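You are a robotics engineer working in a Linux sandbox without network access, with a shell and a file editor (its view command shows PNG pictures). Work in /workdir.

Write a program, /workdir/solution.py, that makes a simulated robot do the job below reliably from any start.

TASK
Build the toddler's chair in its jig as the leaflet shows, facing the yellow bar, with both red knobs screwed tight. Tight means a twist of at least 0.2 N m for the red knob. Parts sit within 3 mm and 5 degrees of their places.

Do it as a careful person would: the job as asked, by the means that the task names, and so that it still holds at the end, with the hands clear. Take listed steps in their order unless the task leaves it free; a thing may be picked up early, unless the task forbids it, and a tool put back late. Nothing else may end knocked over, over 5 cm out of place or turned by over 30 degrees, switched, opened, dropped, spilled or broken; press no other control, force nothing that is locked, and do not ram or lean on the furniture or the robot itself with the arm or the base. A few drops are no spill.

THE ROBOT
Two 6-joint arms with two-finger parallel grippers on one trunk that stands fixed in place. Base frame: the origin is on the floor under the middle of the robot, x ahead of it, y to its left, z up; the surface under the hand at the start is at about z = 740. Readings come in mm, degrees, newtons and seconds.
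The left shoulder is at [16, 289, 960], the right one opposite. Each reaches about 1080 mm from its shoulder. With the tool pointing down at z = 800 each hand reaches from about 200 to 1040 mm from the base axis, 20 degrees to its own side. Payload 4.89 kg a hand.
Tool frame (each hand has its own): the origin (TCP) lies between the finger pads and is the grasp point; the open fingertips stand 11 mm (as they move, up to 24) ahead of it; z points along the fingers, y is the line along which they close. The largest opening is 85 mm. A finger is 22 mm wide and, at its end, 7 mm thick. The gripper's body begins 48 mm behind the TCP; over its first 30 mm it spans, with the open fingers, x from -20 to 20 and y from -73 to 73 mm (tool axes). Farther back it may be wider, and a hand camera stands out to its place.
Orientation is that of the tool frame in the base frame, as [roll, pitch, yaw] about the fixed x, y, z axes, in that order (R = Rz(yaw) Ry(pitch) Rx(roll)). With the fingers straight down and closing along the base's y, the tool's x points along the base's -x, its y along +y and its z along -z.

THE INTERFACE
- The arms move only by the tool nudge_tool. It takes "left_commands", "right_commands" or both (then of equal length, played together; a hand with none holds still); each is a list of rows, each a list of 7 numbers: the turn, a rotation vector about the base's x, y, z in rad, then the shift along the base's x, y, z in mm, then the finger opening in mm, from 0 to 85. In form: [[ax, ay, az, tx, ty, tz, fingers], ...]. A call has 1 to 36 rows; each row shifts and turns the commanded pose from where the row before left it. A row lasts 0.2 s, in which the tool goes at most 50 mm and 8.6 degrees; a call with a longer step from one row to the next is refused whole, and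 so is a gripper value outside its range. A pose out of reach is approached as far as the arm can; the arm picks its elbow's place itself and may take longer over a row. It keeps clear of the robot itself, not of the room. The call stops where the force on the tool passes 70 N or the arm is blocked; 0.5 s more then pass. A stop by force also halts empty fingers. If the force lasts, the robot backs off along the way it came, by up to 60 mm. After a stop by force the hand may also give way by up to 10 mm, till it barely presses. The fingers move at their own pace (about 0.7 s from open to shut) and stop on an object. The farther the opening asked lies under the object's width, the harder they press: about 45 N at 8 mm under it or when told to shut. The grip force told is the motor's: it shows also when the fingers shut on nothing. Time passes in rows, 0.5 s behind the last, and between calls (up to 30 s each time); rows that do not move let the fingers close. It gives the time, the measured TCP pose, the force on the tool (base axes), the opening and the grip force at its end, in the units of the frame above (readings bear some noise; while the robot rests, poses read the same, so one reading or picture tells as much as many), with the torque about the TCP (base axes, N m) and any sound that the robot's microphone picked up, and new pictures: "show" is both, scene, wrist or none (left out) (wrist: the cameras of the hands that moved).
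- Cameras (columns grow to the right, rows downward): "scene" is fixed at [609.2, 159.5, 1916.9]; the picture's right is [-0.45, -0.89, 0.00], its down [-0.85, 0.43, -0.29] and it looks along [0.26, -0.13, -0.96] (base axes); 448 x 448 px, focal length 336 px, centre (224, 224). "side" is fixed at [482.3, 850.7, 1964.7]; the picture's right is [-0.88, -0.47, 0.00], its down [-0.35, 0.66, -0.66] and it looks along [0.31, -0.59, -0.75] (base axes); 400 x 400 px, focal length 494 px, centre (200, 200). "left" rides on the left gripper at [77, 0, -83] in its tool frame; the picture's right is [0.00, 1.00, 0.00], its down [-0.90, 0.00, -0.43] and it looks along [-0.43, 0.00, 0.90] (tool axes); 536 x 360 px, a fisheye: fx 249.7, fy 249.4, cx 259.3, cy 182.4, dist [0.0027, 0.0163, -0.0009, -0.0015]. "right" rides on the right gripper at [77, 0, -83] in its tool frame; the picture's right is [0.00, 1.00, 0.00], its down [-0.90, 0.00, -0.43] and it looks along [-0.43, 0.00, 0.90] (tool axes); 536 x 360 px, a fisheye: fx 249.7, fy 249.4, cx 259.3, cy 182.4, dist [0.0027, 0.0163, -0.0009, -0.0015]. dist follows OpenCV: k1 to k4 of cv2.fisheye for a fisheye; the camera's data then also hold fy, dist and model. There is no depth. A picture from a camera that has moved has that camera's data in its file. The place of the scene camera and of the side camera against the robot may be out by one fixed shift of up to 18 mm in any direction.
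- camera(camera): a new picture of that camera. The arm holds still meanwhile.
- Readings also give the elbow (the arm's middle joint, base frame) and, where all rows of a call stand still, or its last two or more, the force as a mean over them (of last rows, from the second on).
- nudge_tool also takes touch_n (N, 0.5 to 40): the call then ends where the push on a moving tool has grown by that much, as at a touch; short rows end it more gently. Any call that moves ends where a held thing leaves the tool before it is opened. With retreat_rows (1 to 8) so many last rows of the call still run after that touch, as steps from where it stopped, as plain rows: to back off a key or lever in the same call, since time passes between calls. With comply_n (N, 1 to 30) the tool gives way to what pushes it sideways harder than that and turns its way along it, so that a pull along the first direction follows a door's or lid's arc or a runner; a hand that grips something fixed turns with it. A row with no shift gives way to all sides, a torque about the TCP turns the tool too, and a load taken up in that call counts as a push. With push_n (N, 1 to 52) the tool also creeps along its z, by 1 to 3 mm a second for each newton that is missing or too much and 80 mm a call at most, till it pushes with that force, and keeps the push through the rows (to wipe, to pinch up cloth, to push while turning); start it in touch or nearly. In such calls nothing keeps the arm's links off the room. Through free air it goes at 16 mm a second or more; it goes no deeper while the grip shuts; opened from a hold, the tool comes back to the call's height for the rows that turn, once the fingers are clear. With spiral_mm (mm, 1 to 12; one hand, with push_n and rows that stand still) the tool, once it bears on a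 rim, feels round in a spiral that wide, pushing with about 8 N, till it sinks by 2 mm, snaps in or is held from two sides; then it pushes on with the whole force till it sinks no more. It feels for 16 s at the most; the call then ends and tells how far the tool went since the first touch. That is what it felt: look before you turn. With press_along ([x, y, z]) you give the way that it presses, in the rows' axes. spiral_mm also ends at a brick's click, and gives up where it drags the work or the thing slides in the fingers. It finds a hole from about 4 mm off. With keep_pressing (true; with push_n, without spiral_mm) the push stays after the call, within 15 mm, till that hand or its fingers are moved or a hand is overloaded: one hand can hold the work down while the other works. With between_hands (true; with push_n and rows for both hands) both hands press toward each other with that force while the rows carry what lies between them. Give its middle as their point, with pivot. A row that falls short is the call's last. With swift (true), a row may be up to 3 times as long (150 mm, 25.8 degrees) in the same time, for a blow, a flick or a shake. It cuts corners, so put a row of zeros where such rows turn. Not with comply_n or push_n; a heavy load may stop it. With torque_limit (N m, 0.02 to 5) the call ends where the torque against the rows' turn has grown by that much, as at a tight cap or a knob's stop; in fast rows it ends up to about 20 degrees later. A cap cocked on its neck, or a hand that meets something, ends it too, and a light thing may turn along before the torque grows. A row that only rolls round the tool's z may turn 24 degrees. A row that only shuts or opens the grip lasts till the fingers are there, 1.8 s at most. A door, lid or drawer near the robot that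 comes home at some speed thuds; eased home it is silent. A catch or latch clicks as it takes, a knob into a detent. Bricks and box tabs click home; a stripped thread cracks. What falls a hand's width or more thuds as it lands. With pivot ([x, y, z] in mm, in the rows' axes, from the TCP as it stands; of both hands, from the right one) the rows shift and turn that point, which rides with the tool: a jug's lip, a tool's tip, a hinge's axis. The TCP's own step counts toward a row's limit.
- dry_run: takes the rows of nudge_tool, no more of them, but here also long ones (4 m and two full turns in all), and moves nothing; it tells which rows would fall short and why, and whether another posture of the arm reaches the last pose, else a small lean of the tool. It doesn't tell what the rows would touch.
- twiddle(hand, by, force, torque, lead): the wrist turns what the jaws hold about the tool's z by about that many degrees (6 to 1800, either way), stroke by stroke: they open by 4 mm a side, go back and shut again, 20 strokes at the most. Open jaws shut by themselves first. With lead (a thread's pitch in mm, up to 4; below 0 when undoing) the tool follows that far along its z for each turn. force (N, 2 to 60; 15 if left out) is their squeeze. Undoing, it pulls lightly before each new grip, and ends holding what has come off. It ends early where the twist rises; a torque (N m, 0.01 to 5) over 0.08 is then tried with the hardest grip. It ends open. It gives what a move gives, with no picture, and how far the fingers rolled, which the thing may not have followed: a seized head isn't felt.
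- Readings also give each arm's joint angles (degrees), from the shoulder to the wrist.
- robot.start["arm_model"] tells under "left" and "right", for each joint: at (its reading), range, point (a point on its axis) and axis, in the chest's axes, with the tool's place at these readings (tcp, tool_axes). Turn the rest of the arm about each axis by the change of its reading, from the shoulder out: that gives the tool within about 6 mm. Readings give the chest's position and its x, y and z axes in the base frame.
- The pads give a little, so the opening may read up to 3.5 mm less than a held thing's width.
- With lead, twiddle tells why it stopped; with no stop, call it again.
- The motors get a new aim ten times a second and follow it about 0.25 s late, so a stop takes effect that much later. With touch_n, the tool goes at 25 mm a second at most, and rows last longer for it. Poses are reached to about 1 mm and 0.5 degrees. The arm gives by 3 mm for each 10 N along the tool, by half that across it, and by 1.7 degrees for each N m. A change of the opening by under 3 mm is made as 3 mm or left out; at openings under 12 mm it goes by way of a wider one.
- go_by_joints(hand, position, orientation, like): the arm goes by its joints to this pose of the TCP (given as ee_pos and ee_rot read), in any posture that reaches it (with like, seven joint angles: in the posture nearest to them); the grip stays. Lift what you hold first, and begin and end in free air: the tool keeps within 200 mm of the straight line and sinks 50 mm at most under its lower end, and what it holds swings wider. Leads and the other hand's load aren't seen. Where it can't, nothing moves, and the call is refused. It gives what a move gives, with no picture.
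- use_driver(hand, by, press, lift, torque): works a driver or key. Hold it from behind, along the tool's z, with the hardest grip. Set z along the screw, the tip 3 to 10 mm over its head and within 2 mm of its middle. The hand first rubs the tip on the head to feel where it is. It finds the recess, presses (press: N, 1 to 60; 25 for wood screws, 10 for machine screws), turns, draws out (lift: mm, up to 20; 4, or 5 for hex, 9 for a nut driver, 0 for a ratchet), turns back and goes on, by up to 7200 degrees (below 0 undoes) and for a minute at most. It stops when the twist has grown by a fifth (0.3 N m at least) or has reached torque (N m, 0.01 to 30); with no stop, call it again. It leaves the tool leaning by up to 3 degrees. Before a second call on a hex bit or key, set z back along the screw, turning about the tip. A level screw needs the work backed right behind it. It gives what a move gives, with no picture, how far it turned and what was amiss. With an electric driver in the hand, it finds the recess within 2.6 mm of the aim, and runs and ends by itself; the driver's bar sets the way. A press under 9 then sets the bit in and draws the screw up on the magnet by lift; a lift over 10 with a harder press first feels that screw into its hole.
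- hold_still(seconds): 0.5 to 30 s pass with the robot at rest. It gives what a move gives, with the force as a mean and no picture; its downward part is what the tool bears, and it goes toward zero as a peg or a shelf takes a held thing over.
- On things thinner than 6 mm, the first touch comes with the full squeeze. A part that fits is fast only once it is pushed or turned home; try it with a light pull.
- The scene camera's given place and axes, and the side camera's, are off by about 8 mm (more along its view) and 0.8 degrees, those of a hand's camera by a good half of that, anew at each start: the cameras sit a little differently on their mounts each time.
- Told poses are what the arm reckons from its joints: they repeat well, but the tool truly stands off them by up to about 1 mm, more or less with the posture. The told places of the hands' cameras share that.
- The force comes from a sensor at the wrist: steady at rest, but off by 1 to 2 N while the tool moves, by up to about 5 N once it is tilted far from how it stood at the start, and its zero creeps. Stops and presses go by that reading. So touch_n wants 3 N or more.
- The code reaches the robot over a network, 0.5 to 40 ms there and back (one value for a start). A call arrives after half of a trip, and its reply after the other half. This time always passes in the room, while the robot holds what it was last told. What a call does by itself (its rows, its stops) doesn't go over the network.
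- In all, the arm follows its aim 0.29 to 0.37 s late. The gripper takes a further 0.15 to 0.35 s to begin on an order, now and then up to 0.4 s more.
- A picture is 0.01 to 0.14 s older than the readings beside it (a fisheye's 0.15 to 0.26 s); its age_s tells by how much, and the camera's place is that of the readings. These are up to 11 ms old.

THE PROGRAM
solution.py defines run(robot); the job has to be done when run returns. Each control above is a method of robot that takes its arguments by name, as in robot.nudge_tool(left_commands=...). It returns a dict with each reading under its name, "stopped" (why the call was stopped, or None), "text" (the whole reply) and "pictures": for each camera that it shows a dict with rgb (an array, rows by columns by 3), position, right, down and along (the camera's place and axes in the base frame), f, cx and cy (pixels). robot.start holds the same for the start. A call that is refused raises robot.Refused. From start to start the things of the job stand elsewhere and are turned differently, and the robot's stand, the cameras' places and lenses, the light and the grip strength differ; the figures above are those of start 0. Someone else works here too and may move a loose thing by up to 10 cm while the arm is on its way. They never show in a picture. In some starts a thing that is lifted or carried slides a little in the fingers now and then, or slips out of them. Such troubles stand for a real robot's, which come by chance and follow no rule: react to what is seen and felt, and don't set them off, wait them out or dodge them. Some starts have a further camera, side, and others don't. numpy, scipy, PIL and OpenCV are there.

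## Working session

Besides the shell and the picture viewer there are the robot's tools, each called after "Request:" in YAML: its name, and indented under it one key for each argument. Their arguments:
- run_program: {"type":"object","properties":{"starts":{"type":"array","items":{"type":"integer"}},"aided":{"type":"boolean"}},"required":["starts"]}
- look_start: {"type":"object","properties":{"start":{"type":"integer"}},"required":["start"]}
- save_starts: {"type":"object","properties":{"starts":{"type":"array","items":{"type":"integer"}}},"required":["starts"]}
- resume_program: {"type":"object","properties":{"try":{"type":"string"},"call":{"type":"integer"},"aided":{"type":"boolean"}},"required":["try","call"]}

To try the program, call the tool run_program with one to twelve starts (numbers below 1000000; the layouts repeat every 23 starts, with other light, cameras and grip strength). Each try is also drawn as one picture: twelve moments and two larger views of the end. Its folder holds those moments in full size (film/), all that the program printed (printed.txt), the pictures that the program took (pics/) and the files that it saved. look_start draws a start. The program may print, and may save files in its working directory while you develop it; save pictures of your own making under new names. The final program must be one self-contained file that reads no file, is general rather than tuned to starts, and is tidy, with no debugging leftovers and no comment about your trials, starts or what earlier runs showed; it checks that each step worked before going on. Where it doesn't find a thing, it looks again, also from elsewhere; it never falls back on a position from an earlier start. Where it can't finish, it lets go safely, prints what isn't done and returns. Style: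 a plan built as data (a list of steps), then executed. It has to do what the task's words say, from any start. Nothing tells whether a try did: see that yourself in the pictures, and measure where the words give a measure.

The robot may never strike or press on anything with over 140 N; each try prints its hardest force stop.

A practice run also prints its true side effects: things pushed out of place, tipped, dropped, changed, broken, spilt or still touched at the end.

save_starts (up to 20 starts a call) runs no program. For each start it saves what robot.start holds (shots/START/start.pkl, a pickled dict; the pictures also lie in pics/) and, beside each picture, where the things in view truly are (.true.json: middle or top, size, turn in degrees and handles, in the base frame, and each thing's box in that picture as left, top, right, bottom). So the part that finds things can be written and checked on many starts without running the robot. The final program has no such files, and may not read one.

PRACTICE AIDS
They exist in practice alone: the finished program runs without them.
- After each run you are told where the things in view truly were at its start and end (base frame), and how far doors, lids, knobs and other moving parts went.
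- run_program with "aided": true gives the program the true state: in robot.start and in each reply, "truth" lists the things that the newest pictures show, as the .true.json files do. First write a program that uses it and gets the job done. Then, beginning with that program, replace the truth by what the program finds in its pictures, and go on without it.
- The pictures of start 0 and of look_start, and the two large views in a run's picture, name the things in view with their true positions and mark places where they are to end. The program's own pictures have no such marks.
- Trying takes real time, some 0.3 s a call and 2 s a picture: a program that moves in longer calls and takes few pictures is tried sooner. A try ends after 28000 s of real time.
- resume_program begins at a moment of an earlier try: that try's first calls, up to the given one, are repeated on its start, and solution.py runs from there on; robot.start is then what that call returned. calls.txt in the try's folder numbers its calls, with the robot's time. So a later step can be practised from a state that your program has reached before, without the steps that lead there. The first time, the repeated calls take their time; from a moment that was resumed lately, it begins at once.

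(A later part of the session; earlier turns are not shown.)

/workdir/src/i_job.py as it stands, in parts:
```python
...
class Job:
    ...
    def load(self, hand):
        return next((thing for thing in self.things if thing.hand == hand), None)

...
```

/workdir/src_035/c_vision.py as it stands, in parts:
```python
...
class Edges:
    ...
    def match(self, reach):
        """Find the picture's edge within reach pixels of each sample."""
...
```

Request:
run_program:
  starts: [205,212,213,214,215,216,217,218,219,220,221,222]
  aided: true

```text
start 205: the program ran to its end; ended at 1905 s after 878 calls; force stops 0; side effects: none; picture: runs/037_start205/film.png
truly, at the start (base frame, mm): turned chair leg middle [844.0, -118.0, 823.0], turned -90.0 degrees; turned chair leg middle [844.0, -184.0, 823.0], turned -90.0 degrees; turned chair leg middle [844.0, -250.0, 823.0], turned -90.0 degrees; turned chair leg middle [844.0, -316.0, 823.0], turned -90.0 degrees; bored side stretcher middle [703.0, -173.0, 748.0], turned -24.0 degrees; bored side stretcher middle [674.0, -356.0, 748.0], turned 59.0 degrees; notched cross stretcher middle [1035.0, 350.0, 748.0], turned -90.0 degrees; bored chair seat middle [790.0, 340.0, 770.0], turned -90.0 degrees; square back post middle [916.0, -118.0, 852.0], turned -90.0 degrees; square back post middle [916.0, -184.0, 852.0], turned -90.0 degrees; round back spindle middle [916.0, -255.0, 837.0], turned -90.0 degrees; round back spindle middle [916.0, -317.0, 837.0], turned -90.0 degrees; round back spindle middle [916.0, -379.0, 837.0], turned -90.0 degrees; thick top rail middle [994.0, 307.0, 757.0], turned -89.0 degrees; red knob middle [829.0, -385.0, 774.0], turned -101.0 degrees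; red knob middle [784.0, -382.0, 774.0], turned -90.0 degrees
truly, at the end (base frame, mm): turned chair leg middle [870.0, 135.0, 821.0], turned -90.0 degrees; turned chair leg middle [870.0, -35.0, 821.0], turned -83.0 degrees; turned chair leg middle [730.0, -35.0, 821.0], turned -178.0 degrees; turned chair leg middle [730.0, 135.0, 821.0], turned -89.0 degrees; bored side stretcher middle [800.0, 135.0, 804.0], turned 0.0 degrees; bored side stretcher middle [800.0, -35.0, 804.0], turned 0.0 degrees; notched cross stretcher middle [800.0, 50.0, 804.0], turned -90.0 degrees; bored chair seat middle [810.0, 50.0, 888.0], turned -90.0 degrees; square back post middle [901.0, 146.0, 986.0], turned -92.0 degrees; square back post middle [901.0, -46.0, 986.0], turned -92.0 degrees; round back spindle middle [901.0, 2.0, 971.0], turned -75.0 degrees; round back spindle middle [901.0, 50.0, 971.0], turned -73.0 degrees; round back spindle middle [901.0, 98.0, 971.0], turned -90.0 degrees; thick top rail middle [901.0, 50.0, 1063.0], turned -90.0 degrees; red knob middle [901.0, -46.0, 1092.0], turned -126.0 degrees; red knob middle [901.0, 146.0, 1092.0], turned -113.0 degrees
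fit a leg: the leg is not seen in the fingers
The chair is built.

start 212: the program ran to its end; ended at 1788 s after 865 calls; force stops 0; side effects: none; picture: runs/037_start212/film.png
truly, at the start (base frame, mm): turned chair leg middle [844.0, -118.0, 823.0], turned -90.0 degrees; turned chair leg middle [844.0, -184.0, 823.0], turned -90.0 degrees; turned chair leg middle [844.0, -250.0, 823.0], turned -90.0 degrees; turned chair leg middle [844.0, -316.0, 823.0], turned -90.0 degrees; bored side stretcher middle [647.0, -404.0, 748.0], turned 92.0 degrees; bored side stretcher middle [713.0, -165.0, 748.0], turned -140.0 degrees; notched cross stretcher middle [981.0, 384.0, 748.0], turned -107.0 degrees; bored chair seat middle [790.0, 340.0, 770.0], turned -90.0 degrees; square back post middle [916.0, -118.0, 852.0], turned -90.0 degrees; square back post middle [916.0, -184.0, 852.0], turned -90.0 degrees; round back spindle middle [916.0, -255.0, 837.0], turned -90.0 degrees; round back spindle middle [916.0, -317.0, 837.0], turned -90.0 degrees; round back spindle middle [916.0, -379.0, 837.0], turned -90.0 degrees; thick top rail middle [919.0, 180.0, 757.0], turned 171.0 degrees; red knob middle [827.0, -386.0, 774.0], turned -94.0 degrees; red knob middle [874.0, -365.0, 774.0], turned -93.0 degrees
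truly, at the end (base frame, mm): turned chair leg middle [870.0, 135.0, 821.0], turned -84.0 degrees; turned chair leg middle [870.0, -35.0, 821.0], turned -93.0 degrees; turned chair leg middle [730.0, -35.0, 821.0], turned -93.0 degrees; turned chair leg middle [730.0, 135.0, 821.0], turned -90.0 degrees; bored side stretcher middle [800.0, -35.0, 804.0], turned 180.0 degrees; bored side stretcher middle [800.0, 135.0, 804.0], turned -180.0 degrees; notched cross stretcher middle [800.0, 50.0, 804.0], turned -90.0 degrees; bored chair seat middle [810.0, 50.0, 888.0], turned -90.0 degrees; square back post middle [901.0, 146.0, 986.0], turned -92.0 degrees; square back post middle [901.0, -46.0, 986.0], turned -92.0 degrees; round back spindle middle [901.0, 2.0, 971.0], turned -75.0 degrees; round back spindle middle [901.0, 50.0, 971.0], turned -76.0 degrees; round back spindle middle [901.0, 98.0, 971.0], turned -90.0 degrees; thick top rail middle [901.0, 50.0, 1063.0], turned 90.0 degrees; red knob middle [901.0, 146.0, 1092.0], turned -116.0 degrees; red knob middle [901.0, -46.0, 1092.0], turned -129.0 degrees
lay out the bars: the part slipped out of the fingers
The chair is built.

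start 213: the program ran to its end; ended at 1797 s after 868 calls; force stops 0; side effects: none; picture: runs/037_start213/film.png
truly, at the start (base frame, mm): turned chair leg middle [844.0, -18.0, 823.0], turned -90.0 degrees; turned chair leg middle [844.0, -84.0, 823.0], turned -90.0 degrees; turned chair leg middle [844.0, -150.0, 823.0], turned -90.0 degrees; turned chair leg middle [844.0, -216.0, 823.0], turned -90.0 degrees; bored side stretcher middle [714.0, -295.0, 748.0], turned -40.0 degrees; bored side stretcher middle [669.0, -85.0, 748.0], turned -178.0 degrees; notched cross stretcher middle [941.0, 419.0, 748.0], turned 96.0 degrees; bored chair seat middle [790.0, 440.0, 770.0], turned -90.0 degrees; square back post middle [916.0, -18.0, 852.0], turned -90.0 degrees; square back post middle [916.0, -84.0, 852.0], turned -90.0 degrees; round back spindle middle [916.0, -155.0, 837.0], turned -90.0 degrees; round back spindle middle [916.0, -217.0, 837.0], turned -90.0 degrees; round back spindle middle [916.0, -279.0, 837.0], turned -90.0 degrees; thick top rail middle [1051.0, 69.0, 757.0], turned 144.0 degrees; red knob middle [869.0, -268.0, 774.0], turned -79.0 degrees; red knob middle [797.0, -296.0, 774.0], turned -88.0 degrees
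truly, at the end (base frame, mm): turned chair leg middle [870.0, 235.0, 821.0], turned -92.0 degrees; turned chair leg middle [870.0, 65.0, 821.0], turned -82.0 degrees; turned chair leg middle [730.0, 235.0, 821.0], turned -86.0 degrees; turned chair leg middle [730.0, 65.0, 821.0], turned -91.0 degrees; bored side stretcher middle [800.0, 65.0, 804.0], turned 0.0 degrees; bored side stretcher middle [800.0, 235.0, 804.0], turned -180.0 degrees; notched cross stretcher middle [800.0, 150.0, 804.0], turned 90.0 degrees; bored chair seat middle [810.0, 150.0, 888.0], turned -90.0 degrees; square back post middle [901.0, 54.0, 986.0], turned -92.0 degrees; square back post middle [901.0, 246.0, 986.0], turned -92.0 degrees; round back spindle middle [901.0, 102.0, 971.0], turned -76.0 degrees; round back spindle middle [901.0, 150.0, 971.0], turned -77.0 degrees; round back spindle middle [901.0, 198.0, 971.0], turned -90.0 degrees; thick top rail middle [901.0, 150.0, 1063.0], turned 90.0 degrees; red knob middle [901.0, 54.0, 1092.0], turned -107.0 degrees; red knob middle [901.0, 246.0, 1092.0], turned -122.0 degrees
The chair is built.

start 214: the program ran to its end; ended at 1923 s after 1020 calls; force stops 0; side effects: none; picture: runs/037_start214/film.png
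truly, at the start (base frame, mm): turned chair leg middle [844.0, -118.0, 823.0], turned -90.0 degrees; turned chair leg middle [844.0, -184.0, 823.0], turned -90.0 degrees; turned chair leg middle [844.0, -250.0, 823.0], turned -90.0 degrees; turned chair leg middle [844.0, -316.0, 823.0], turned -90.0 degrees; bored side stretcher middle [667.0, -120.0, 748.0], turned 114.0 degrees; bored side stretcher middle [682.0, -481.0, 748.0], turned 147.0 degrees; notched cross stretcher middle [1024.0, 404.0, 748.0], turned 103.0 degrees; bored chair seat middle [790.0, 340.0, 770.0], turned -90.0 degrees; square back post middle [916.0, -118.0, 852.0], turned -90.0 degrees; square back post middle [916.0, -184.0, 852.0], turned -90.0 degrees; round back spindle middle [916.0, -255.0, 837.0], turned -90.0 degrees; round back spindle middle [916.0, -317.0, 837.0], turned -90.0 degrees; round back spindle middle [916.0, -379.0, 837.0], turned -90.0 degrees; thick top rail middle [935.0, 312.0, 757.0], turned -91.0 degrees; red knob middle [844.0, -382.0, 774.0], turned -90.0 degrees; red knob middle [798.0, -390.0, 774.0], turned -94.0 degrees
truly, at the end (base frame, mm): turned chair leg middle [870.0, 135.0, 821.0], turned -94.0 degrees; turned chair leg middle [870.0, -35.0, 821.0], turned -91.0 degrees; turned chair leg middle [730.0, -35.0, 821.0], turned -100.0 degrees; turned chair leg middle [730.0, 135.0, 821.0], turned -89.0 degrees; bored side stretcher middle [800.0, 135.0, 804.0], turned -180.0 degrees; bored side stretcher middle [800.0, -35.0, 804.0], turned -180.0 degrees; notched cross stretcher middle [800.0, 50.0, 804.0], turned 90.0 degrees; bored chair seat middle [810.0, 50.0, 888.0], turned -90.0 degrees; square back post middle [901.0, 146.0, 986.0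], turned -92.0 degrees; square back post middle [901.0, -46.0, 986.0], turned -92.0 degrees; round back spindle middle [901.0, 2.0, 971.0], turned -75.0 degrees; round back spindle middle [901.0, 50.0, 971.0], turned -76.0 degrees; round back spindle middle [901.0, 98.0, 971.0], turned -90.0 degrees; thick top rail middle [901.0, 50.0, 1063.0], turned -90.0 degrees; red knob middle [901.0, -46.0, 1092.0], turned -122.0 degrees; red knob middle [901.0, 146.0, 1092.0], turned -109.0 degrees
The chair is built.

start 215: the program ran to its end; ended at 1716 s after 806 calls; force stops 0; side effects: none; picture: runs/037_start215/film.png
truly, at the start (base frame, mm): turned chair leg middle [844.0, -118.0, 823.0], turned -90.0 degrees; turned chair leg middle [844.0, -184.0, 823.0], turned -90.0 degrees; turned chair leg middle [844.0, -250.0, 823.0], turned -90.0 degrees; turned chair leg middle [844.0, -316.0, 823.0], turned -90.0 degrees; bored side stretcher middle [685.0, -321.0, 748.0], turned -95.0 degrees; bored side stretcher middle [689.0, -139.0, 748.0], turned -43.0 degrees; notched cross stretcher middle [1001.0, 429.0, 748.0], turned -109.0 degrees; bored chair seat middle [790.0, 340.0, 770.0], turned -90.0 degrees; square back post middle [916.0, -118.0, 852.0], turned -90.0 degrees; square back post middle [916.0, -184.0, 852.0], turned -90.0 degrees; round back spindle middle [916.0, -255.0, 837.0], turned -90.0 degrees; round back spindle middle [916.0, -317.0, 837.0], turned -90.0 degrees; round back spindle middle [916.0, -379.0, 837.0], turned -90.0 degrees; thick top rail middle [1061.0, 66.0, 757.0], turned 146.0 degrees; red knob middle [844.0, -382.0, 774.0], turned -90.0 degrees; red knob middle [798.0, -392.0, 774.0], turned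 -85.0 degrees
truly, at the end (base frame, mm): turned chair leg middle [870.0, 135.0, 821.0], turned -92.0 degrees; turned chair leg middle [870.0, -35.0, 821.0], turned -94.0 degrees; turned chair leg middle [730.0, -35.0, 821.0], turned -93.0 degrees; turned chair leg middle [730.0, 135.0, 821.0], turned -91.0 degrees; bored side stretcher middle [800.0, -35.0, 804.0], turned 180.0 degrees; bored side stretcher middle [800.0, 135.0, 804.0], turned 0.0 degrees; notched cross stretcher middle [800.0, 50.0, 804.0], turned -90.0 degrees; bored chair seat middle [810.0, 50.0, 888.0], turned -90.0 degrees; square back post middle [901.0, 146.0, 986.0], turned -92.0 degrees; square back post middle [901.0, -46.0, 986.0], turned -92.0 degrees; round back spindle middle [901.0, 2.0, 971.0], turned -75.0 degrees; round back spindle middle [901.0, 50.0, 971.0], turned -75.0 degrees; round back spindle middle [901.0, 98.0, 971.0], turned -90.0 degrees; thick top rail middle [901.0, 50.0, 1063.0], turned 90.0 degrees; red knob middle [901.0, -46.0, 1092.0], turned -126.0 degrees; red knob middle [901.0, 146.0, 1092.0], turned -113.0 degrees
The chair is built.

start 216: the program ran to its end; ended at 1948 s after 1000 calls; force stops 0; side effects: none; picture: runs/037_start216/film.png
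truly, at the start (base frame, mm): turned chair leg middle [844.0, -168.0, 823.0], turned -90.0 degrees; turned chair leg middle [844.0, -234.0, 823.0], turned -90.0 degrees; turned chair leg middle [844.0, -300.0, 823.0], turned -90.0 degrees; turned chair leg middle [844.0, -366.0, 823.0], turned -90.0 degrees; bored side stretcher middle [703.0, -534.0, 748.0], turned 9.0 degrees; bored side stretcher middle [736.0, -275.0, 748.0], turned -102.0 degrees; notched cross stretcher middle [975.0, 58.0, 748.0], turned 70.0 degrees; bored chair seat middle [790.0, 290.0, 770.0], turned -90.0 degrees; square back post middle [916.0, -168.0, 852.0], turned -90.0 degrees; square back post middle [916.0, -234.0, 852.0], turned -90.0 degrees; round back spindle middle [916.0, -305.0, 837.0], turned -90.0 degrees; round back spindle middle [916.0, -367.0, 837.0], turned -90.0 degrees; round back spindle middle [916.0, -429.0, 837.0], turned -90.0 degrees; thick top rail middle [966.0, 307.0, 757.0], turned -85.0 degrees; red knob middle [843.0, -433.0, 774.0], turned -95.0 degrees; red knob middle [784.0, -432.0, 774.0], turned -90.0 degrees
truly, at the end (base frame, mm): turned chair leg middle [870.0, 85.0, 821.0], turned -86.0 degrees; turned chair leg middle [730.0, -85.0, 821.0], turned -94.0 degrees; turned chair leg middle [730.0, 85.0, 821.0], turned -97.0 degrees; turned chair leg middle [870.0, -85.0, 821.0], turned -96.0 degrees; bored side stretcher middle [800.0, 85.0, 804.0], turned 0.0 degrees; bored side stretcher middle [800.0, -85.0, 804.0], turned -180.0 degrees; notched cross stretcher middle [800.0, 0.0, 804.0], turned 90.0 degrees; bored chair seat middle [810.0, 0.0, 888.0], turned -90.0 degrees; square back post middle [901.0, -96.0, 986.0], turned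 -92.0 degrees; square back post middle [901.0, 96.0, 986.0], turned -92.0 degrees; round back spindle middle [901.0, -48.0, 971.0], turned -75.0 degrees; round back spindle middle [901.0, 0.0, 971.0], turned -76.0 degrees; round back spindle middle [901.0, 48.0, 971.0], turned -93.0 degrees; thick top rail middle [901.0, 0.0, 1063.0], turned -90.0 degrees; red knob middle [901.0, 96.0, 1092.0], turned -128.0 degrees; red knob middle [901.0, -96.0, 1092.0], turned -117.0 degrees
The chair is built.

start 217: the program ran to its end; ended at 1896 s after 930 calls; force stops 0; side effects: none; picture: runs/037_start217/film.png
truly, at the start (base frame, mm): turned chair leg middle [844.0, -168.0, 823.0], turned -90.0 degrees; turned chair leg middle [844.0, -234.0, 823.0], turned -90.0 degrees; turned chair leg middle [844.0, -300.0, 823.0], turned -90.0 degrees; turned chair leg middle [844.0, -366.0, 823.0], turned -90.0 degrees; bored side stretcher middle [646.0, -105.0, 748.0], turned 78.0 degrees; bored side stretcher middle [1031.0, -370.0, 748.0], turned -117.0 degrees; notched cross stretcher middle [1006.0, 237.0, 748.0], turned -90.0 degrees; bored chair seat middle [790.0, 290.0, 770.0], turned -90.0 degrees; square back post middle [916.0, -168.0, 852.0], turned -90.0 degrees; square back post middle [916.0, -234.0, 852.0], turned -90.0 degrees; round back spindle middle [916.0, -305.0, 837.0], turned -90.0 degrees; round back spindle middle [916.0, -367.0, 837.0], turned -90.0 degrees; round back spindle middle [916.0, -429.0, 837.0], turned -90.0 degrees; thick top rail middle [945.0, 340.0, 757.0], turned -97.0 degrees; red knob middle [850.0, -417.0, 774.0], turned -86.0 degrees; red knob middle [802.0, -441.0, 774.0], turned -86.0 degrees
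truly, at the end (base frame, mm): turned chair leg middle [870.0, 85.0, 821.0], turned -90.0 degrees; turned chair leg middle [730.0, -85.0, 821.0], turned -103.0 degrees; turned chair leg middle [730.0, 85.0, 821.0], turned -94.0 degrees; turned chair leg middle [870.0, -85.0, 821.0], turned -92.0 degrees; bored side stretcher middle [800.0, 85.0, 804.0], turned 0.0 degrees; bored side stretcher middle [800.0, -85.0, 804.0], turned -180.0 degrees; notched cross stretcher middle [800.0, 0.0, 804.0], turned -90.0 degrees; bored chair seat middle [810.0, 0.0, 888.0], turned -90.0 degrees; square back post middle [901.0, -96.0, 986.0], turned -92.0 degrees; square back post middle [901.0, 96.0, 986.0], turned -92.0 degrees; round back spindle middle [901.0, -48.0, 971.0], turned -75.0 degrees; round back spindle middle [901.0, 0.0, 971.0], turned -76.0 degrees; round back spindle middle [901.0, 48.0, 971.0], turned -90.0 degrees; thick top rail middle [901.0, 0.0, 1063.0], turned -90.0 degrees; red knob middle [901.0, -96.0, 1092.0], turned -128.0 degrees; red knob middle [901.0, 96.0, 1092.0], turned -119.0 degrees
lay out the bars: the rail is not where it was
The chair is built.

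start 218: the program ran to its end; ended at 1717 s after 808 calls; force stops 0; side effects: none; picture: runs/037_start218/film.png
truly, at the start (base frame, mm): turned chair leg middle [844.0, -168.0, 823.0], turned -90.0 degrees; turned chair leg middle [844.0, -234.0, 823.0], turned -90.0 degrees; turned chair leg middle [844.0, -300.0, 823.0], turned -90.0 degrees; turned chair leg middle [844.0, -366.0, 823.0], turned -90.0 degrees; bored side stretcher middle [703.0, -321.0, 748.0], turned 129.0 degrees; bored side stretcher middle [633.0, -85.0, 748.0], turned 101.0 degrees; notched cross stretcher middle [1046.0, -35.0, 748.0], turned -21.0 degrees; bored chair seat middle [790.0, 290.0, 770.0], turned -90.0 degrees; square back post middle [916.0, -168.0, 852.0], turned -90.0 degrees; square back post middle [916.0, -234.0, 852.0], turned -90.0 degrees; round back spindle middle [916.0, -305.0, 837.0], turned -90.0 degrees; round back spindle middle [916.0, -367.0, 837.0], turned -90.0 degrees; round back spindle middle [916.0, -429.0, 837.0], turned -90.0 degrees; thick top rail middle [961.0, 354.0, 757.0], turned -87.0 degrees; red knob middle [874.0, -444.0, 774.0], turned -92.0 degrees; red knob middle [784.0, -432.0, 774.0], turned -90.0 degrees
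truly, at the end (base frame, mm): turned chair leg middle [870.0, 85.0, 821.0], turned -90.0 degrees; turned chair leg middle [730.0, -85.0, 821.0], turned -92.0 degrees; turned chair leg middle [730.0, 85.0, 821.0], turned -89.0 degrees; turned chair leg middle [870.0, -85.0, 821.0], turned -91.0 degrees; bored side stretcher middle [800.0, -85.0, 804.0], turned 180.0 degrees; bored side stretcher middle [800.0, 85.0, 804.0], turned -180.0 degrees; notched cross stretcher middle [800.0, 0.0, 804.0], turned -90.0 degrees; bored chair seat middle [810.0, 0.0, 888.0], turned -90.0 degrees; square back post middle [901.0, -96.0, 986.0], turned -92.0 degrees; square back post middle [901.0, 96.0, 986.0], turned -92.0 degrees; round back spindle middle [901.0, -48.0, 971.0], turned -75.0 degrees; round back spindle middle [901.0, 0.0, 971.0], turned -82.0 degrees; round back spindle middle [901.0, 48.0, 971.0], turned -82.0 degrees; thick top rail middle [901.0, 0.0, 1063.0], turned -90.0 degrees; red knob middle [901.0, -96.0, 1092.0], turned -124.0 degrees; red knob middle [901.0, 96.0, 1092.0], turned -130.0 degrees
The chair is built.

start 219: the program ran to its end; ended at 2166 s after 1024 calls; force stops 0; side effects: none; picture: runs/037_start219/film.png
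truly, at the start (base frame, mm): turned chair leg middle [844.0, -118.0, 823.0], turned -90.0 degrees; turned chair leg middle [844.0, -184.0, 823.0], turned -90.0 degrees; turned chair leg middle [844.0, -250.0, 823.0], turned -90.0 degrees; turned chair leg middle [844.0, -316.0, 823.0], turned -90.0 degrees; bored side stretcher middle [650.0, -195.0, 748.0], turned -79.0 degrees; bored side stretcher middle [1038.0, -142.0, 748.0], turned 179.0 degrees; notched cross stretcher middle [935.0, 439.0, 748.0], turned -88.0 degrees; bored chair seat middle [790.0, 340.0, 770.0], turned -90.0 degrees; square back post middle [916.0, -118.0, 852.0], turned -90.0 degrees; square back post middle [916.0, -184.0, 852.0], turned -90.0 degrees; round back spindle middle [916.0, -255.0, 837.0], turned -90.0 degrees; round back spindle middle [916.0, -317.0, 837.0], turned -90.0 degrees; round back spindle middle [916.0, -379.0, 837.0], turned -90.0 degrees; thick top rail middle [1048.0, 51.0, 757.0], turned -104.0 degrees; red knob middle [854.0, -370.0, 774.0], turned -88.0 degrees; red knob middle [791.0, -396.0, 774.0], turned -83.0 degrees
truly, at the end (base frame, mm): turned chair leg middle [870.0, 135.0, 821.0], turned -92.0 degrees; turned chair leg middle [870.0, -35.0, 821.0], turned -87.0 degrees; turned chair leg middle [730.0, -35.0, 821.0], turned -103.0 degrees; turned chair leg middle [730.0, 135.0, 821.0], turned -94.0 degrees; bored side stretcher middle [800.0, 135.0, 804.0], turned 0.0 degrees; bored side stretcher middle [800.0, -35.0, 804.0], turned -180.0 degrees; notched cross stretcher middle [800.0, 50.0, 804.0], turned -90.0 degrees; bored chair seat middle [810.0, 50.0, 888.0], turned -90.0 degrees; square back post middle [901.0, -46.0, 986.0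], turned 88.0 degrees; square back post middle [901.0, 146.0, 986.0], turned -92.0 degrees; round back spindle middle [901.0, 2.0, 971.0], turned -75.0 degrees; round back spindle middle [901.0, 50.0, 971.0], turned -75.0 degrees; round back spindle middle [901.0, 98.0, 971.0], turned -87.0 degrees; thick top rail middle [901.0, 50.0, 1063.0], turned -90.0 degrees; red knob middle [901.0, -46.0, 1092.0], turned -123.0 degrees; red knob middle [901.0, 146.0, 1092.0], turned -109.0 degrees
fit a side: the side is not where it was
solution.py:2318: UserWarning: Gimbal lock detected. Setting third angle to zero since it is not possible to uniquely determine all angles.
  if before: before(self, *a, **k)
fit a post: the part slipped out of the fingers
The chair is built.

start 220: the program ran to its end; ended at 2152 s after 1003 calls; force stops 0; side effects: none; picture: runs/037_start220/film.png
truly, at the start (base frame, mm): turned chair leg middle [844.0, -118.0, 823.0], turned -90.0 degrees; turned chair leg middle [844.0, -184.0, 823.0], turned -90.0 degrees; turned chair leg middle [844.0, -250.0, 823.0], turned -90.0 degrees; turned chair leg middle [844.0, -316.0, 823.0], turned -90.0 degrees; bored side stretcher middle [628.0, -139.0, 748.0], turned -67.0 degrees; bored side stretcher middle [696.0, -306.0, 748.0], turned -160.0 degrees; notched cross stretcher middle [1006.0, 451.0, 748.0], turned -109.0 degrees; bored chair seat middle [790.0, 340.0, 770.0], turned -90.0 degrees; square back post middle [916.0, -118.0, 852.0], turned -90.0 degrees; square back post middle [916.0, -184.0, 852.0], turned -90.0 degrees; round back spindle middle [916.0, -255.0, 837.0], turned -90.0 degrees; round back spindle middle [916.0, -317.0, 837.0], turned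 -90.0 degrees; round back spindle middle [916.0, -379.0, 837.0], turned -90.0 degrees; thick top rail middle [1010.0, 38.0, 757.0], turned -113.0 degrees; red knob middle [853.0, -369.0, 774.0], turned -107.0 degrees; red knob middle [784.0, -382.0, 774.0], turned -90.0 degrees
truly, at the end (base frame, mm): turned chair leg middle [870.0, 135.0, 821.0], turned -91.0 degrees; turned chair leg middle [870.0, -35.0, 821.0], turned -95.0 degrees; turned chair leg middle [730.0, -35.0, 821.0], turned -91.0 degrees; turned chair leg middle [730.0, 135.0, 821.0], turned -95.0 degrees; bored side stretcher middle [800.0, 135.0, 804.0], turned 0.0 degrees; bored side stretcher middle [800.0, -35.0, 804.0], turned 180.0 degrees; notched cross stretcher middle [800.0, 50.0, 804.0], turned -90.0 degrees; bored chair seat middle [810.0, 50.0, 888.0], turned -90.0 degrees; square back post middle [901.0, 146.0, 986.0], turned -92.0 degrees; square back post middle [901.0, -46.0, 986.0], turned -92.0 degrees; round back spindle middle [901.0, 2.0, 971.0], turned -73.0 degrees; round back spindle middle [901.0, 50.0, 971.0], turned -76.0 degrees; round back spindle middle [901.0, 98.0, 971.0], turned -90.0 degrees; thick top rail middle [901.0, 50.0, 1063.0], turned -90.0 degrees; red knob middle [901.0, 146.0, 1092.0], turned -125.0 degrees; red knob middle [901.0, -46.0, 1092.0], turned -110.0 degrees
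fit a side: the side is not where it was
fit a side: the part slipped out of the fingers
fit a rail: the part slipped out of the fingers
The chair is built.

start 221: the program ran to its end; ended at 1881 s after 873 calls; force stops 0; side effects: none; picture: runs/037_start221/film.png
truly, at the start (base frame, mm): turned chair leg middle [844.0, -218.0, 823.0], turned -90.0 degrees; turned chair leg middle [844.0, -284.0, 823.0], turned -90.0 degrees; turned chair leg middle [844.0, -350.0, 823.0], turned -90.0 degrees; turned chair leg middle [844.0, -416.0, 823.0], turned -90.0 degrees; bored side stretcher middle [705.0, -453.0, 748.0], turned -155.0 degrees; bored side stretcher middle [1021.0, -192.0, 748.0], turned 92.0 degrees; notched cross stretcher middle [1039.0, -21.0, 748.0], turned -158.0 degrees; bored chair seat middle [790.0, 240.0, 770.0], turned -90.0 degrees; square back post middle [916.0, -218.0, 852.0], turned -90.0 degrees; square back post middle [916.0, -284.0, 852.0], turned -90.0 degrees; round back spindle middle [916.0, -355.0, 837.0], turned -90.0 degrees; round back spindle middle [916.0, -417.0, 837.0], turned -90.0 degrees; round back spindle middle [916.0, -479.0, 837.0], turned -90.0 degrees; thick top rail middle [975.0, 259.0, 757.0], turned -88.0 degrees; red knob middle [874.0, -483.0, 774.0], turned -91.0 degrees; red knob middle [827.0, -479.0, 774.0], turned -77.0 degrees
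truly, at the end (base frame, mm): turned chair leg middle [870.0, -135.0, 821.0], turned -94.0 degrees; turned chair leg middle [730.0, -135.0, 821.0], turned -94.0 degrees; turned chair leg middle [730.0, 35.0, 821.0], turned -91.0 degrees; turned chair leg middle [870.0, 35.0, 821.0], turned -93.0 degrees; bored side stretcher middle [800.0, 35.0, 804.0], turned -180.0 degrees; bored side stretcher middle [800.0, -135.0, 804.0], turned 0.0 degrees; notched cross stretcher middle [800.0, -50.0, 804.0], turned -90.0 degrees; bored chair seat middle [810.0, -50.0, 888.0], turned -90.0 degrees; square back post middle [901.0, -146.0, 986.0], turned -92.0 degrees; square back post middle [901.0, 46.0, 986.0], turned -92.0 degrees; round back spindle middle [901.0, -98.0, 971.0], turned -75.0 degrees; round back spindle middle [901.0, -50.0, 971.0], turned -75.0 degrees; round back spindle middle [901.0, -2.0, 971.0], turned -94.0 degrees; thick top rail middle [901.0, -50.0, 1063.0], turned -90.0 degrees; red knob middle [901.0, -146.0, 1092.0], turned -126.0 degrees; red knob middle [901.0, 46.0, 1092.0], turned -106.0 degrees
The chair is built.

start 222: the program ran to its end; ended at 1809 s after 884 calls; force stops 0; side effects: none; picture: runs/037_start222/film.png
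truly, at the start (base frame, mm): turned chair leg middle [844.0, -168.0, 823.0], turned -90.0 degrees; turned chair leg middle [844.0, -234.0, 823.0], turned -90.0 degrees; turned chair leg middle [844.0, -300.0, 823.0], turned -90.0 degrees; turned chair leg middle [844.0, -366.0, 823.0], turned -90.0 degrees; bored side stretcher middle [690.0, -416.0, 748.0], turned -76.0 degrees; bored side stretcher middle [629.0, -192.0, 748.0], turned -93.0 degrees; notched cross stretcher middle [958.0, 321.0, 748.0], turned -43.0 degrees; bored chair seat middle [790.0, 290.0, 770.0], turned -90.0 degrees; square back post middle [916.0, -168.0, 852.0], turned -90.0 degrees; square back post middle [916.0, -234.0, 852.0], turned -90.0 degrees; round back spindle middle [916.0, -305.0, 837.0], turned -90.0 degrees; round back spindle middle [916.0, -367.0, 837.0], turned -90.0 degrees; round back spindle middle [916.0, -429.0, 837.0], turned -90.0 degrees; thick top rail middle [1058.0, -73.0, 757.0], turned -109.0 degrees; red knob middle [853.0, -413.0, 774.0], turned -113.0 degrees; red knob middle [797.0, -420.0, 774.0], turned -90.0 degrees
truly, at the end (base frame, mm): turned chair leg middle [870.0, 85.0, 821.0], turned -101.0 degrees; turned chair leg middle [730.0, -85.0, 821.0], turned -94.0 degrees; turned chair leg middle [730.0, 85.0, 821.0], turned -88.0 degrees; turned chair leg middle [870.0, -85.0, 821.0], turned -83.0 degrees; bored side stretcher middle [800.0, -85.0, 804.0], turned 0.0 degrees; bored side stretcher middle [800.0, 85.0, 804.0], turned 180.0 degrees; notched cross stretcher middle [800.0, 0.0, 804.0], turned -90.0 degrees; bored chair seat middle [810.0, 0.0, 888.0], turned -90.0 degrees; square back post middle [901.0, -96.0, 986.0],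 turned -92.0 degrees; square back post middle [901.0, 96.0, 986.0], turned -92.0 degrees; round back spindle middle [901.0, -48.0, 971.0], turned -75.0 degrees; round back spindle middle [901.0, 0.0, 971.0], turned -75.0 degrees; round back spindle middle [901.0, 48.0, 971.0], turned -90.0 degrees; thick top rail middle [901.0, 0.0, 1063.0], turned -90.0 degrees; red knob middle [901.0, 96.0, 1092.0], turned -150.0 degrees; red knob middle [901.0, -96.0, 1092.0], turned -122.0 degrees
fit a seat: the seat is not where it was
The chair is built.
```

```bash
cd /workdir; cp -r src src_037; ./py t/holds.py 'runs/037_*' | grep -v "^    "; grep -c "insert False" runs/037_*/log.txt | tr '\n' ' '; echo; grep -n -B16 -A16 "MISHAP" runs/037_start205/log.txt | cut -c1-230; grep -n "gauge rail" runs/037_start205/log.txt | cut -c1-200
```

```text
cross 12 first sd [0.   0.   0.57 0.09] last sd [0.   0.   0.54 0.07] gauges 2.1 fails 0
rail 12 first sd [0.   0.   0.57 0.1 ] last sd [0.   0.   0.53 0.06] gauges 2.1 fails 0
leg 48 first sd [0.03 0.   0.63 0.05] last sd [0.03 0.   0.66 0.04] gauges 2.2 fails 0
side 24 first sd [0.   0.   0.86 0.04] last sd [0.   0.   0.84 0.05] gauges 2.2 fails 0
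seat 12 first sd [0.4  0.12 4.78 0.03] last sd [0.38 0.14 4.76 0.02] gauges 2.6 fails 0
spindle 36 first sd [0.03 0.   0.5  0.03] last sd [0.03 0.   0.52 0.04] gauges 2.0 fails 0
post 24 first sd [0.   0.   0.65 0.04] last sd [0.   0.   0.71 0.06] gauges 2.4 fails 0
knob 24 first sd [0.02 0.   0.55 0.04] last sd [0.02 0.   0.7  0.04] gauges 2.5 fails 0
runs/037_start205/log.txt:0 runs/037_start212/log.txt:0 runs/037_start213/log.txt:0 runs/037_start214/log.txt:0 runs/037_start215/log.txt:0 runs/037_start216/log.txt:0 runs/037_start217/log.txt:0 runs/037_start218/log.txt:0 runs/037_start219/log.txt:0 runs/037_start220/log.txt:0 runs/037_start221/log.txt:0 runs/037_start222/log.txt:0 
186-  take leg right plain score 6.9 [ 843.  -250.8  748. ] rpy[0.  0.  0.2]  way [-0.62 -0.17  0.77] goal [728.7 -35.7 746. ] rpy[0. 0. 0.]
187-    #129 331s l 30  [ 560.   480.5 1119.8] rpy[-179.9    9.8  179.8] dev [ 0.   0.5 -0.2] [-0.1   0.2  -0.22] F [-0.4, -0.1, -0.5] T [0.02, -0.07, -0.01] g 85.2  
188-    #130 335s r 16  [ 751.8 -275.3  976.7] rpy[ 179.9   40.1 -164.7] dev [-0.7  0.1  0.9] [ 0.1  -0.08  0.19] F [-1.1, 1.6, -1.6] T [-0.11, -0.25, -0.18] g 36.4  
189-    look0131 ('right',)
190-  sight leg 0.91 [-0.4 -0.1  0. ] true [844.0, -250.0, 823.0] tilt 0 err [-1. -1. -0.] lean 0
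191-    #132 340s r 21 {'touch_n': 7} [ 802.4 -263.   913.6] rpy[ 179.9   40.1 -165.2] dev [ 0.7 -0.9 -1. ] [ 0.1  -0.08 -0.31] F [-0.7, 1.5, -1.5] T [-0.1, -0.2, -0.15] g 36.4  
192-    look0133 ('right',)
193-  sight leg 0.77 [0.8 0.6 0. ] true [844.0, -250.0, 823.0] tilt 0 err [-1. -0. -0.] lean 0
194-    #134 342s r 3  [ 815.6 -259.3  898.3] rpy[ 179.9   40.1 -165.2] dev [ 0.8 -1.2 -0.9] [ 0.1  -0.08 -0.31] F [-1.3, 1.0, -1.5] T [-0.04, -0.27, -0.12] g 36.4  
195-    #135 344s r 10 {'touch_n': 7} [ 839.8 -250.8  868.4] rpy[ 179.9   40.  -164.7] dev [ 0.1  0.6 -0.2] [0.07 0.02 0.19] F [-1.0, 1.3, -1.3] T [-0.09, -0.21, -0.15] g 36.4  
196-    #136 346s r 1  [ 839.8 -250.8  868.4] rpy[ 179.9   40.  -164.7] dev [ 0.1  0.6 -0.2] [0.07 0.02 0.19] F [-0.9, 1.2, -1.6] T [-0.07, -0.23, -0.14] g 21.6  
197-    #137 348s r 7  [ 839.7 -250.8  918.3] rpy[ 179.9   40.  -164.7] dev [ 0.   0.6 -0.3] [0.07 0.02 0.19] F [-1.1, 1.1, -2.4] T [-0.04, -0.27, -0.14] g 21.6  
198-    #138 352s r 16  [725.6 -39.6 901.4] rpy[-177.1   39.8 -163. ] dev [ 0.6 -2.9  0.8] [-2.19 -0.42  0.1 ] F [2.5, -6.8, -0.6] T [-1.05, -0.63, 0.06] g 24.0  
199-    #139 359s l 27  [637.6 121.9 893.1] rpy[179.8 -59.9 -59.7] dev [-0.2  0.   0.1] [0.04 0.14 0.13] F [0.4, 0.8, -2.2] T [-0.25, -0.06, -0.12] g 85.2  
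200-  watching
201-    look0141 ('left', 'right')
202:MISHAP the leg is not seen in the fingers
203-STEP clear the hands call 141 real 439 cpu 65 cams ['[ 5.5  0.8 -2.5] rpy[-0.3 -0.1  0.1]', '[-2.2  5.2  4. ] rpy[-0.1  0.4  0.4]']
204-    #143 369s l 27  [ 559.9  480.  1120.3] rpy[179.7  10.  179.7] dev [-0.1  0.   0.3] [ 0.3  -0.   -0.25] F [-0.7, -0.2, -0.1] T [0.04, -0.1, 0.0] g 85.2  
205-  put_away leg
206-    #144 375s r 5  [724.1 -35.8 939.9] rpy[ 179.6   39.6 -165.1] dev [-1.1  3.2 -1.4] [1.97 0.66 0.02] F [-0.8, 1.2, -2.6] T [-0.04, -0.26, -0.15] g 22.4  
207-    #146 386s r 49  [ 623.4 -320.4  797.1] rpy[-179.5  -51.8   59.6] dev [ 0.5 -0.7 -0.2] [-0.02  0.37 -0.01] F [0.4, 2.4, -0.1] T [-0.22, 0.1, -0.11] g 22.4  
208-    #147 392s r 23 {'touch_n': 3.5} [ 623.2 -320.3  763.5] rpy[179.8 -52.4  60.2] dev [ 0.3 -0.6  0.2] [ 0.29 -0.31  0.04] F [1.1, 2.3, 1.5] T [-0.09, 0.1, -0.05] g 22.4  
209-    #148 393s r 1  [ 623.2 -320.3  762.8] rpy[179.8 -52.4  60.1] dev [ 0.3 -0.6 -0.5] [ 0.29 -0.31 -0.06] F [1.0, 1.9, 1.4] T [-0.14, 0.13, -0.04] g 36.4  
210-    #149 395s r 6  [ 599.3 -361.2  799.6] rpy[179.8 -52.4  60.1] dev [ 0.2 -0.3 -0.3] [ 0.29 -0.31 -0.06] F [0.3, 2.4, -0.3] T [-0.11, 0.04, -0.12] g 36.8  
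211-    look0150 ('right',)
212-  sight leg 0.89 [-4.3 30.3  0.3] true [653.0, -255.0, 753.0] tilt 92 err [-0.  0.  0.] lean 92
213-    #151 401s r 27  [ 560.  -479.9 1119.9] rpy[-179.9   10.1 -179.9] dev [ 0.   0.1 -0.1] [-0.1  -0.1   0.08] F [-0.3, 0.8, -0.9] T [-0.11, -0.06, -0.03] g 36.8  
214-    #152 403s r 1  [ 560.  -479.9 1119.8] rpy[-179.9   10.1 -179.9] dev [ 0.   0.  -0.1] [0. 0. 0.] F [-0.4, 1.2, -0.6] T [-0.15, -0.07, -0.03] g 85.2  
215-STEP look over the table call 152 real 469 cpu 70 cams ['[ 5.5  0.8 -2.5] rpy[-0.3 -0.1  0.1]', '[-2.2  5.2  4. ] rpy[-0.1  0.4  0.4]']
216-    #153 405s l 7  [ 685.2  444.8 1106.6] rpy[-179.9    5.  -179.8] dev [-0.6 -0.2 -0.6] [-0.1  -0.    0.19] F [-0.9, 0.1, 0.0] T [-0.01, -0.12, 0.0] g 85.2  
217-    look0154 ('left',)
218-    #155 409s l 15  [ 916.3  361.4 1071.1] rpy[180.   24.8 115.2] dev [-0.1  0.2 -0.1] [0.18 0.08 0.2 ] F [-0.3, 0.3, -1.1] T [-0.1, -0.06, 0.0] g 85.2  
610:  gauge rail 0.76 vs home [ 1.   1.  62.1] rpy[-0.1 -1.1  0.2] hold [-8.7  1.3 29.5] rpy[180.   55.8 180. ]
615:  gauge rail 0.89 vs home [-1.1  0.   0.7] rpy[ 0.1  0.1 -0.1] hold [-9.3  0.8 31.2] rpy[180.   55.2 180. ]
```

```bash
cd /workdir && grep -h "  gauge" runs/037_*/log.txt | awk '{print $2,$3}' | sort -k2 -n | head -20 | tr '\n' ';'; echo; grep -n -B9 "insert False" runs/037_*/log.txt | grep -v look | cut -c10-235 | head -70; grep -h TWIST runs/037_start214/log.txt | tr '\n' ' '
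```

```text
knob 0.56;cross 0.58;cross 0.62;knob 0.62;knob 0.62;rail 0.62;knob 0.63;knob 0.64;cross 0.65;knob 0.65;cross 0.66;knob 0.66;knob 0.66;knob 0.66;cross 0.67;knob 0.67;knob 0.67;knob 0.67;knob 0.68;knob 0.68;
  TWIST 0.032   TWIST 0.019   TWIST -0.026   TWIST -0.046   TWIST 0.045   TWIST 0.004   TWIST 0.067   TWIST -0.104   TWIST -0.028   TWIST -0.284   TWIST 0.185   TWIST 0.003   TWIST 0.232   TWIST 0.020   TWIST -0.091   TWIST -0.259   TWIST 0.190   TWIST -0.087   TWIST 0.248   TWIST 0.235   TWIST 0.318   TWIST 0.328   TWIST 0.356   TWIST 0.341   TWIST 0.444   TWIST 0.307   TWIST 0.249   TWIST 0.056   TWIST 0.317   TWIST 0.128   TWIST 0.408   TWIST 0.270   TWIST 0.319   TWIST 0.175   TWIST 0.257   TWIST 0.179   TWIST 0.463   TWIST 0.345   TWIST 0.409   TWIST 0.222   TWIST 0.413   TWIST 0.300   TWIST 0.333   TWIST 0.128   TWIST 0.376   TWIST 0.196   TWIST 0.393   TWIST 0.153 
```

```bash
cd /workdir && cat > t/kn.py <<'E'
import re,glob,sys,pickle,numpy as np
for d in sorted(sum((glob.glob(p) for p in sys.argv[1:]),[])):
    L=open(d+'/log.txt').read().split('\n'); ks=[]
    for l in L:
        if l.startswith('STEP tighten'): ks.append([[],None,None])
        if l.startswith('STEP check'): break
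        if 'TWIST' in l and ks: ks[-1][0].append(float(l.split()[1]))
        m=re.match(r'\s+#\d+ \d+s (\w) \d+ .*?\[\s*([-\d.]+)\s+([-\d.]+)\s+([-\d.]+)\s*\] rpy',l)
        if m and ks and ks[-1][0]: ks[-1][1]=ks[-1][1] or (m.group(1),float(m.group(3)))
    T={}
    for f in sorted(glob.glob(d+'/look*.pkl'))[-10:]:
        for t in pickle.load(open(f,'rb'))['reply'].get('truth',[]):
            if t['name']=='red knob': T[t['centre'][1]]=t
    for tw,at,_ in ks:
        if at and T:
            t=T[min(T,key=lambda y:abs(y-at[1]))]; df=np.array(tw[0::2])-np.array(tw[1::2])
            print(d[5:],at,t['yaw'],{k:v for k,v in t.items() if k not in('name','centre','size','yaw','tilt','foot_top_z','box')},df.round(2))
E
./py t/kn.py 'runs/037_*' 'runs/031_*'
```

```text
031_start55 ('l', 105.3) -130.0 {} [0.02 0.03 0.03 0.27 0.24 0.22 0.27]
031_start55 ('r', -91.1) -130.0 {} [-0.    0.02  0.02  0.18  0.2   0.26]
031_start61 ('l', 103.0) -120.0 {} [-0.01  0.01 -0.01  0.12  0.24  0.23  0.25]
031_start61 ('r', -93.0) -148.0 {} [0.02 0.03 0.02 0.2  0.28]
031_start65 ('l', 253.9) -134.0 {} [0.03 0.02 0.04 0.27 0.24 0.22 0.23 0.23 0.27]
031_start65 ('l', 62.3) -111.0 {} [ 0.04  0.02 -0.    0.16  0.25  0.21  0.22  0.23  0.18  0.2   0.2   0.21
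  0.2   0.23]
031_start66 ('l', 152.9) -121.0 {} [-0.    0.01  0.08  0.13  0.14  0.16  0.18  0.22  0.25]
031_start66 ('r', -42.9) -93.0 {} [-0.01  0.05  0.    0.16  0.21  0.22  0.2   0.21  0.15  0.18  0.18  0.2
  0.24]
031_start67 ('l', 151.8) -107.0 {} [-0.01  0.    0.07  0.23  0.22  0.21  0.09  0.22  0.23  0.2   0.19  0.24]
031_start67 ('r', -43.1) -133.0 {} [0.01 0.02 0.07 0.19 0.22 0.26 0.16 0.28]
031_start68 ('l', 255.2) -109.0 {} [0.02 0.   0.12 0.35]
031_start68 ('l', 63.5) -124.0 {} [ 0.01 -0.    0.01  0.21  0.28]
037_start205 ('l', 153.6) -113.0 {} [ 0.04 -0.05  0.07  0.18  0.29]
037_start205 ('r', -42.0) -126.0 {} [0.01 0.01 0.   0.05 0.29]
037_start212 ('l', 153.0) -116.0 {} [0.08 0.06 0.11 0.26 0.29]
037_start212 ('r', -42.1) -129.0 {} [-0.   -0.03  0.04  0.23  0.28]
037_start213 ('l', 252.9) -122.0 {} [0.01 0.04 0.06 0.22 0.3 ]
037_start213 ('l', 60.5) -107.0 {} [0.03 0.09 0.01 0.27 0.17 0.26 0.24 0.22 0.26]
037_start214 ('l', 154.6) -109.0 {} [0.01 0.02 0.04 0.17 0.26 0.18 0.21 0.17 0.28]
037_start214 ('r', -40.8) -122.0 {} [ 0.01 -0.01  0.01  0.14  0.19  0.19  0.14  0.14  0.08  0.12  0.19  0.11
  0.2   0.18  0.24]
037_start215 ('l', 151.8) -113.0 {} [0.04 0.04 0.08 0.23 0.28]
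037_start215 ('r', -43.3) -126.0 {} [ 0.06 -0.02  0.04  0.26  0.33]
037_start216 ('l', 104.3) -128.0 {} [0.   0.03 0.02 0.1  0.21 0.22 0.23 0.23 0.16 0.21 0.25]
037_start216 ('r', -91.1) -117.0 {} [ 0.04 -0.06  0.02  0.08  0.18  0.21  0.2   0.15  0.09  0.23]
037_start217 ('l', 104.9) -119.0 {} [0.05 0.01 0.   0.2  0.25 0.19 0.26]
037_start217 ('r', -91.6) -128.0 {} [ 0.04  0.03 -0.02  0.1   0.25  0.2   0.27]
037_start218 ('l', 103.5) -130.0 {} [0.1  0.02 0.05 0.29]
037_start218 ('r', -91.9) -124.0 {} [0.05 0.03 0.02 0.23 0.28]
037_start219 ('l', 155.2) -109.0 {} [0.01 0.03 0.05 0.19 0.23 0.24 0.24 0.21 0.23 0.25]
037_start219 ('r', -41.6) -123.0 {} [0.02 0.04 0.02 0.17 0.2  0.17 0.26]
037_start220 ('l', 153.6) -125.0 {} [0.02 0.   0.13 0.18 0.22 0.21 0.16 0.16 0.26]
037_start220 ('r', -42.6) -110.0 {} [ 0.02 -0.    0.03  0.15  0.27]
037_start221 ('l', 54.6) -106.0 {} [0.02 0.03 0.06 0.2  0.3 ]
037_start221 ('r', -139.8) -126.0 {} [0.04 0.08 0.09 0.25 0.27 0.27]
037_start222 ('l', 102.9) -150.0 {} [0.01 0.07 0.05 0.26 0.32]
037_start222 ('r', -91.7) -122.0 {} [0.01 0.04 0.02 0.22 0.23 0.24 0.3 ]
```

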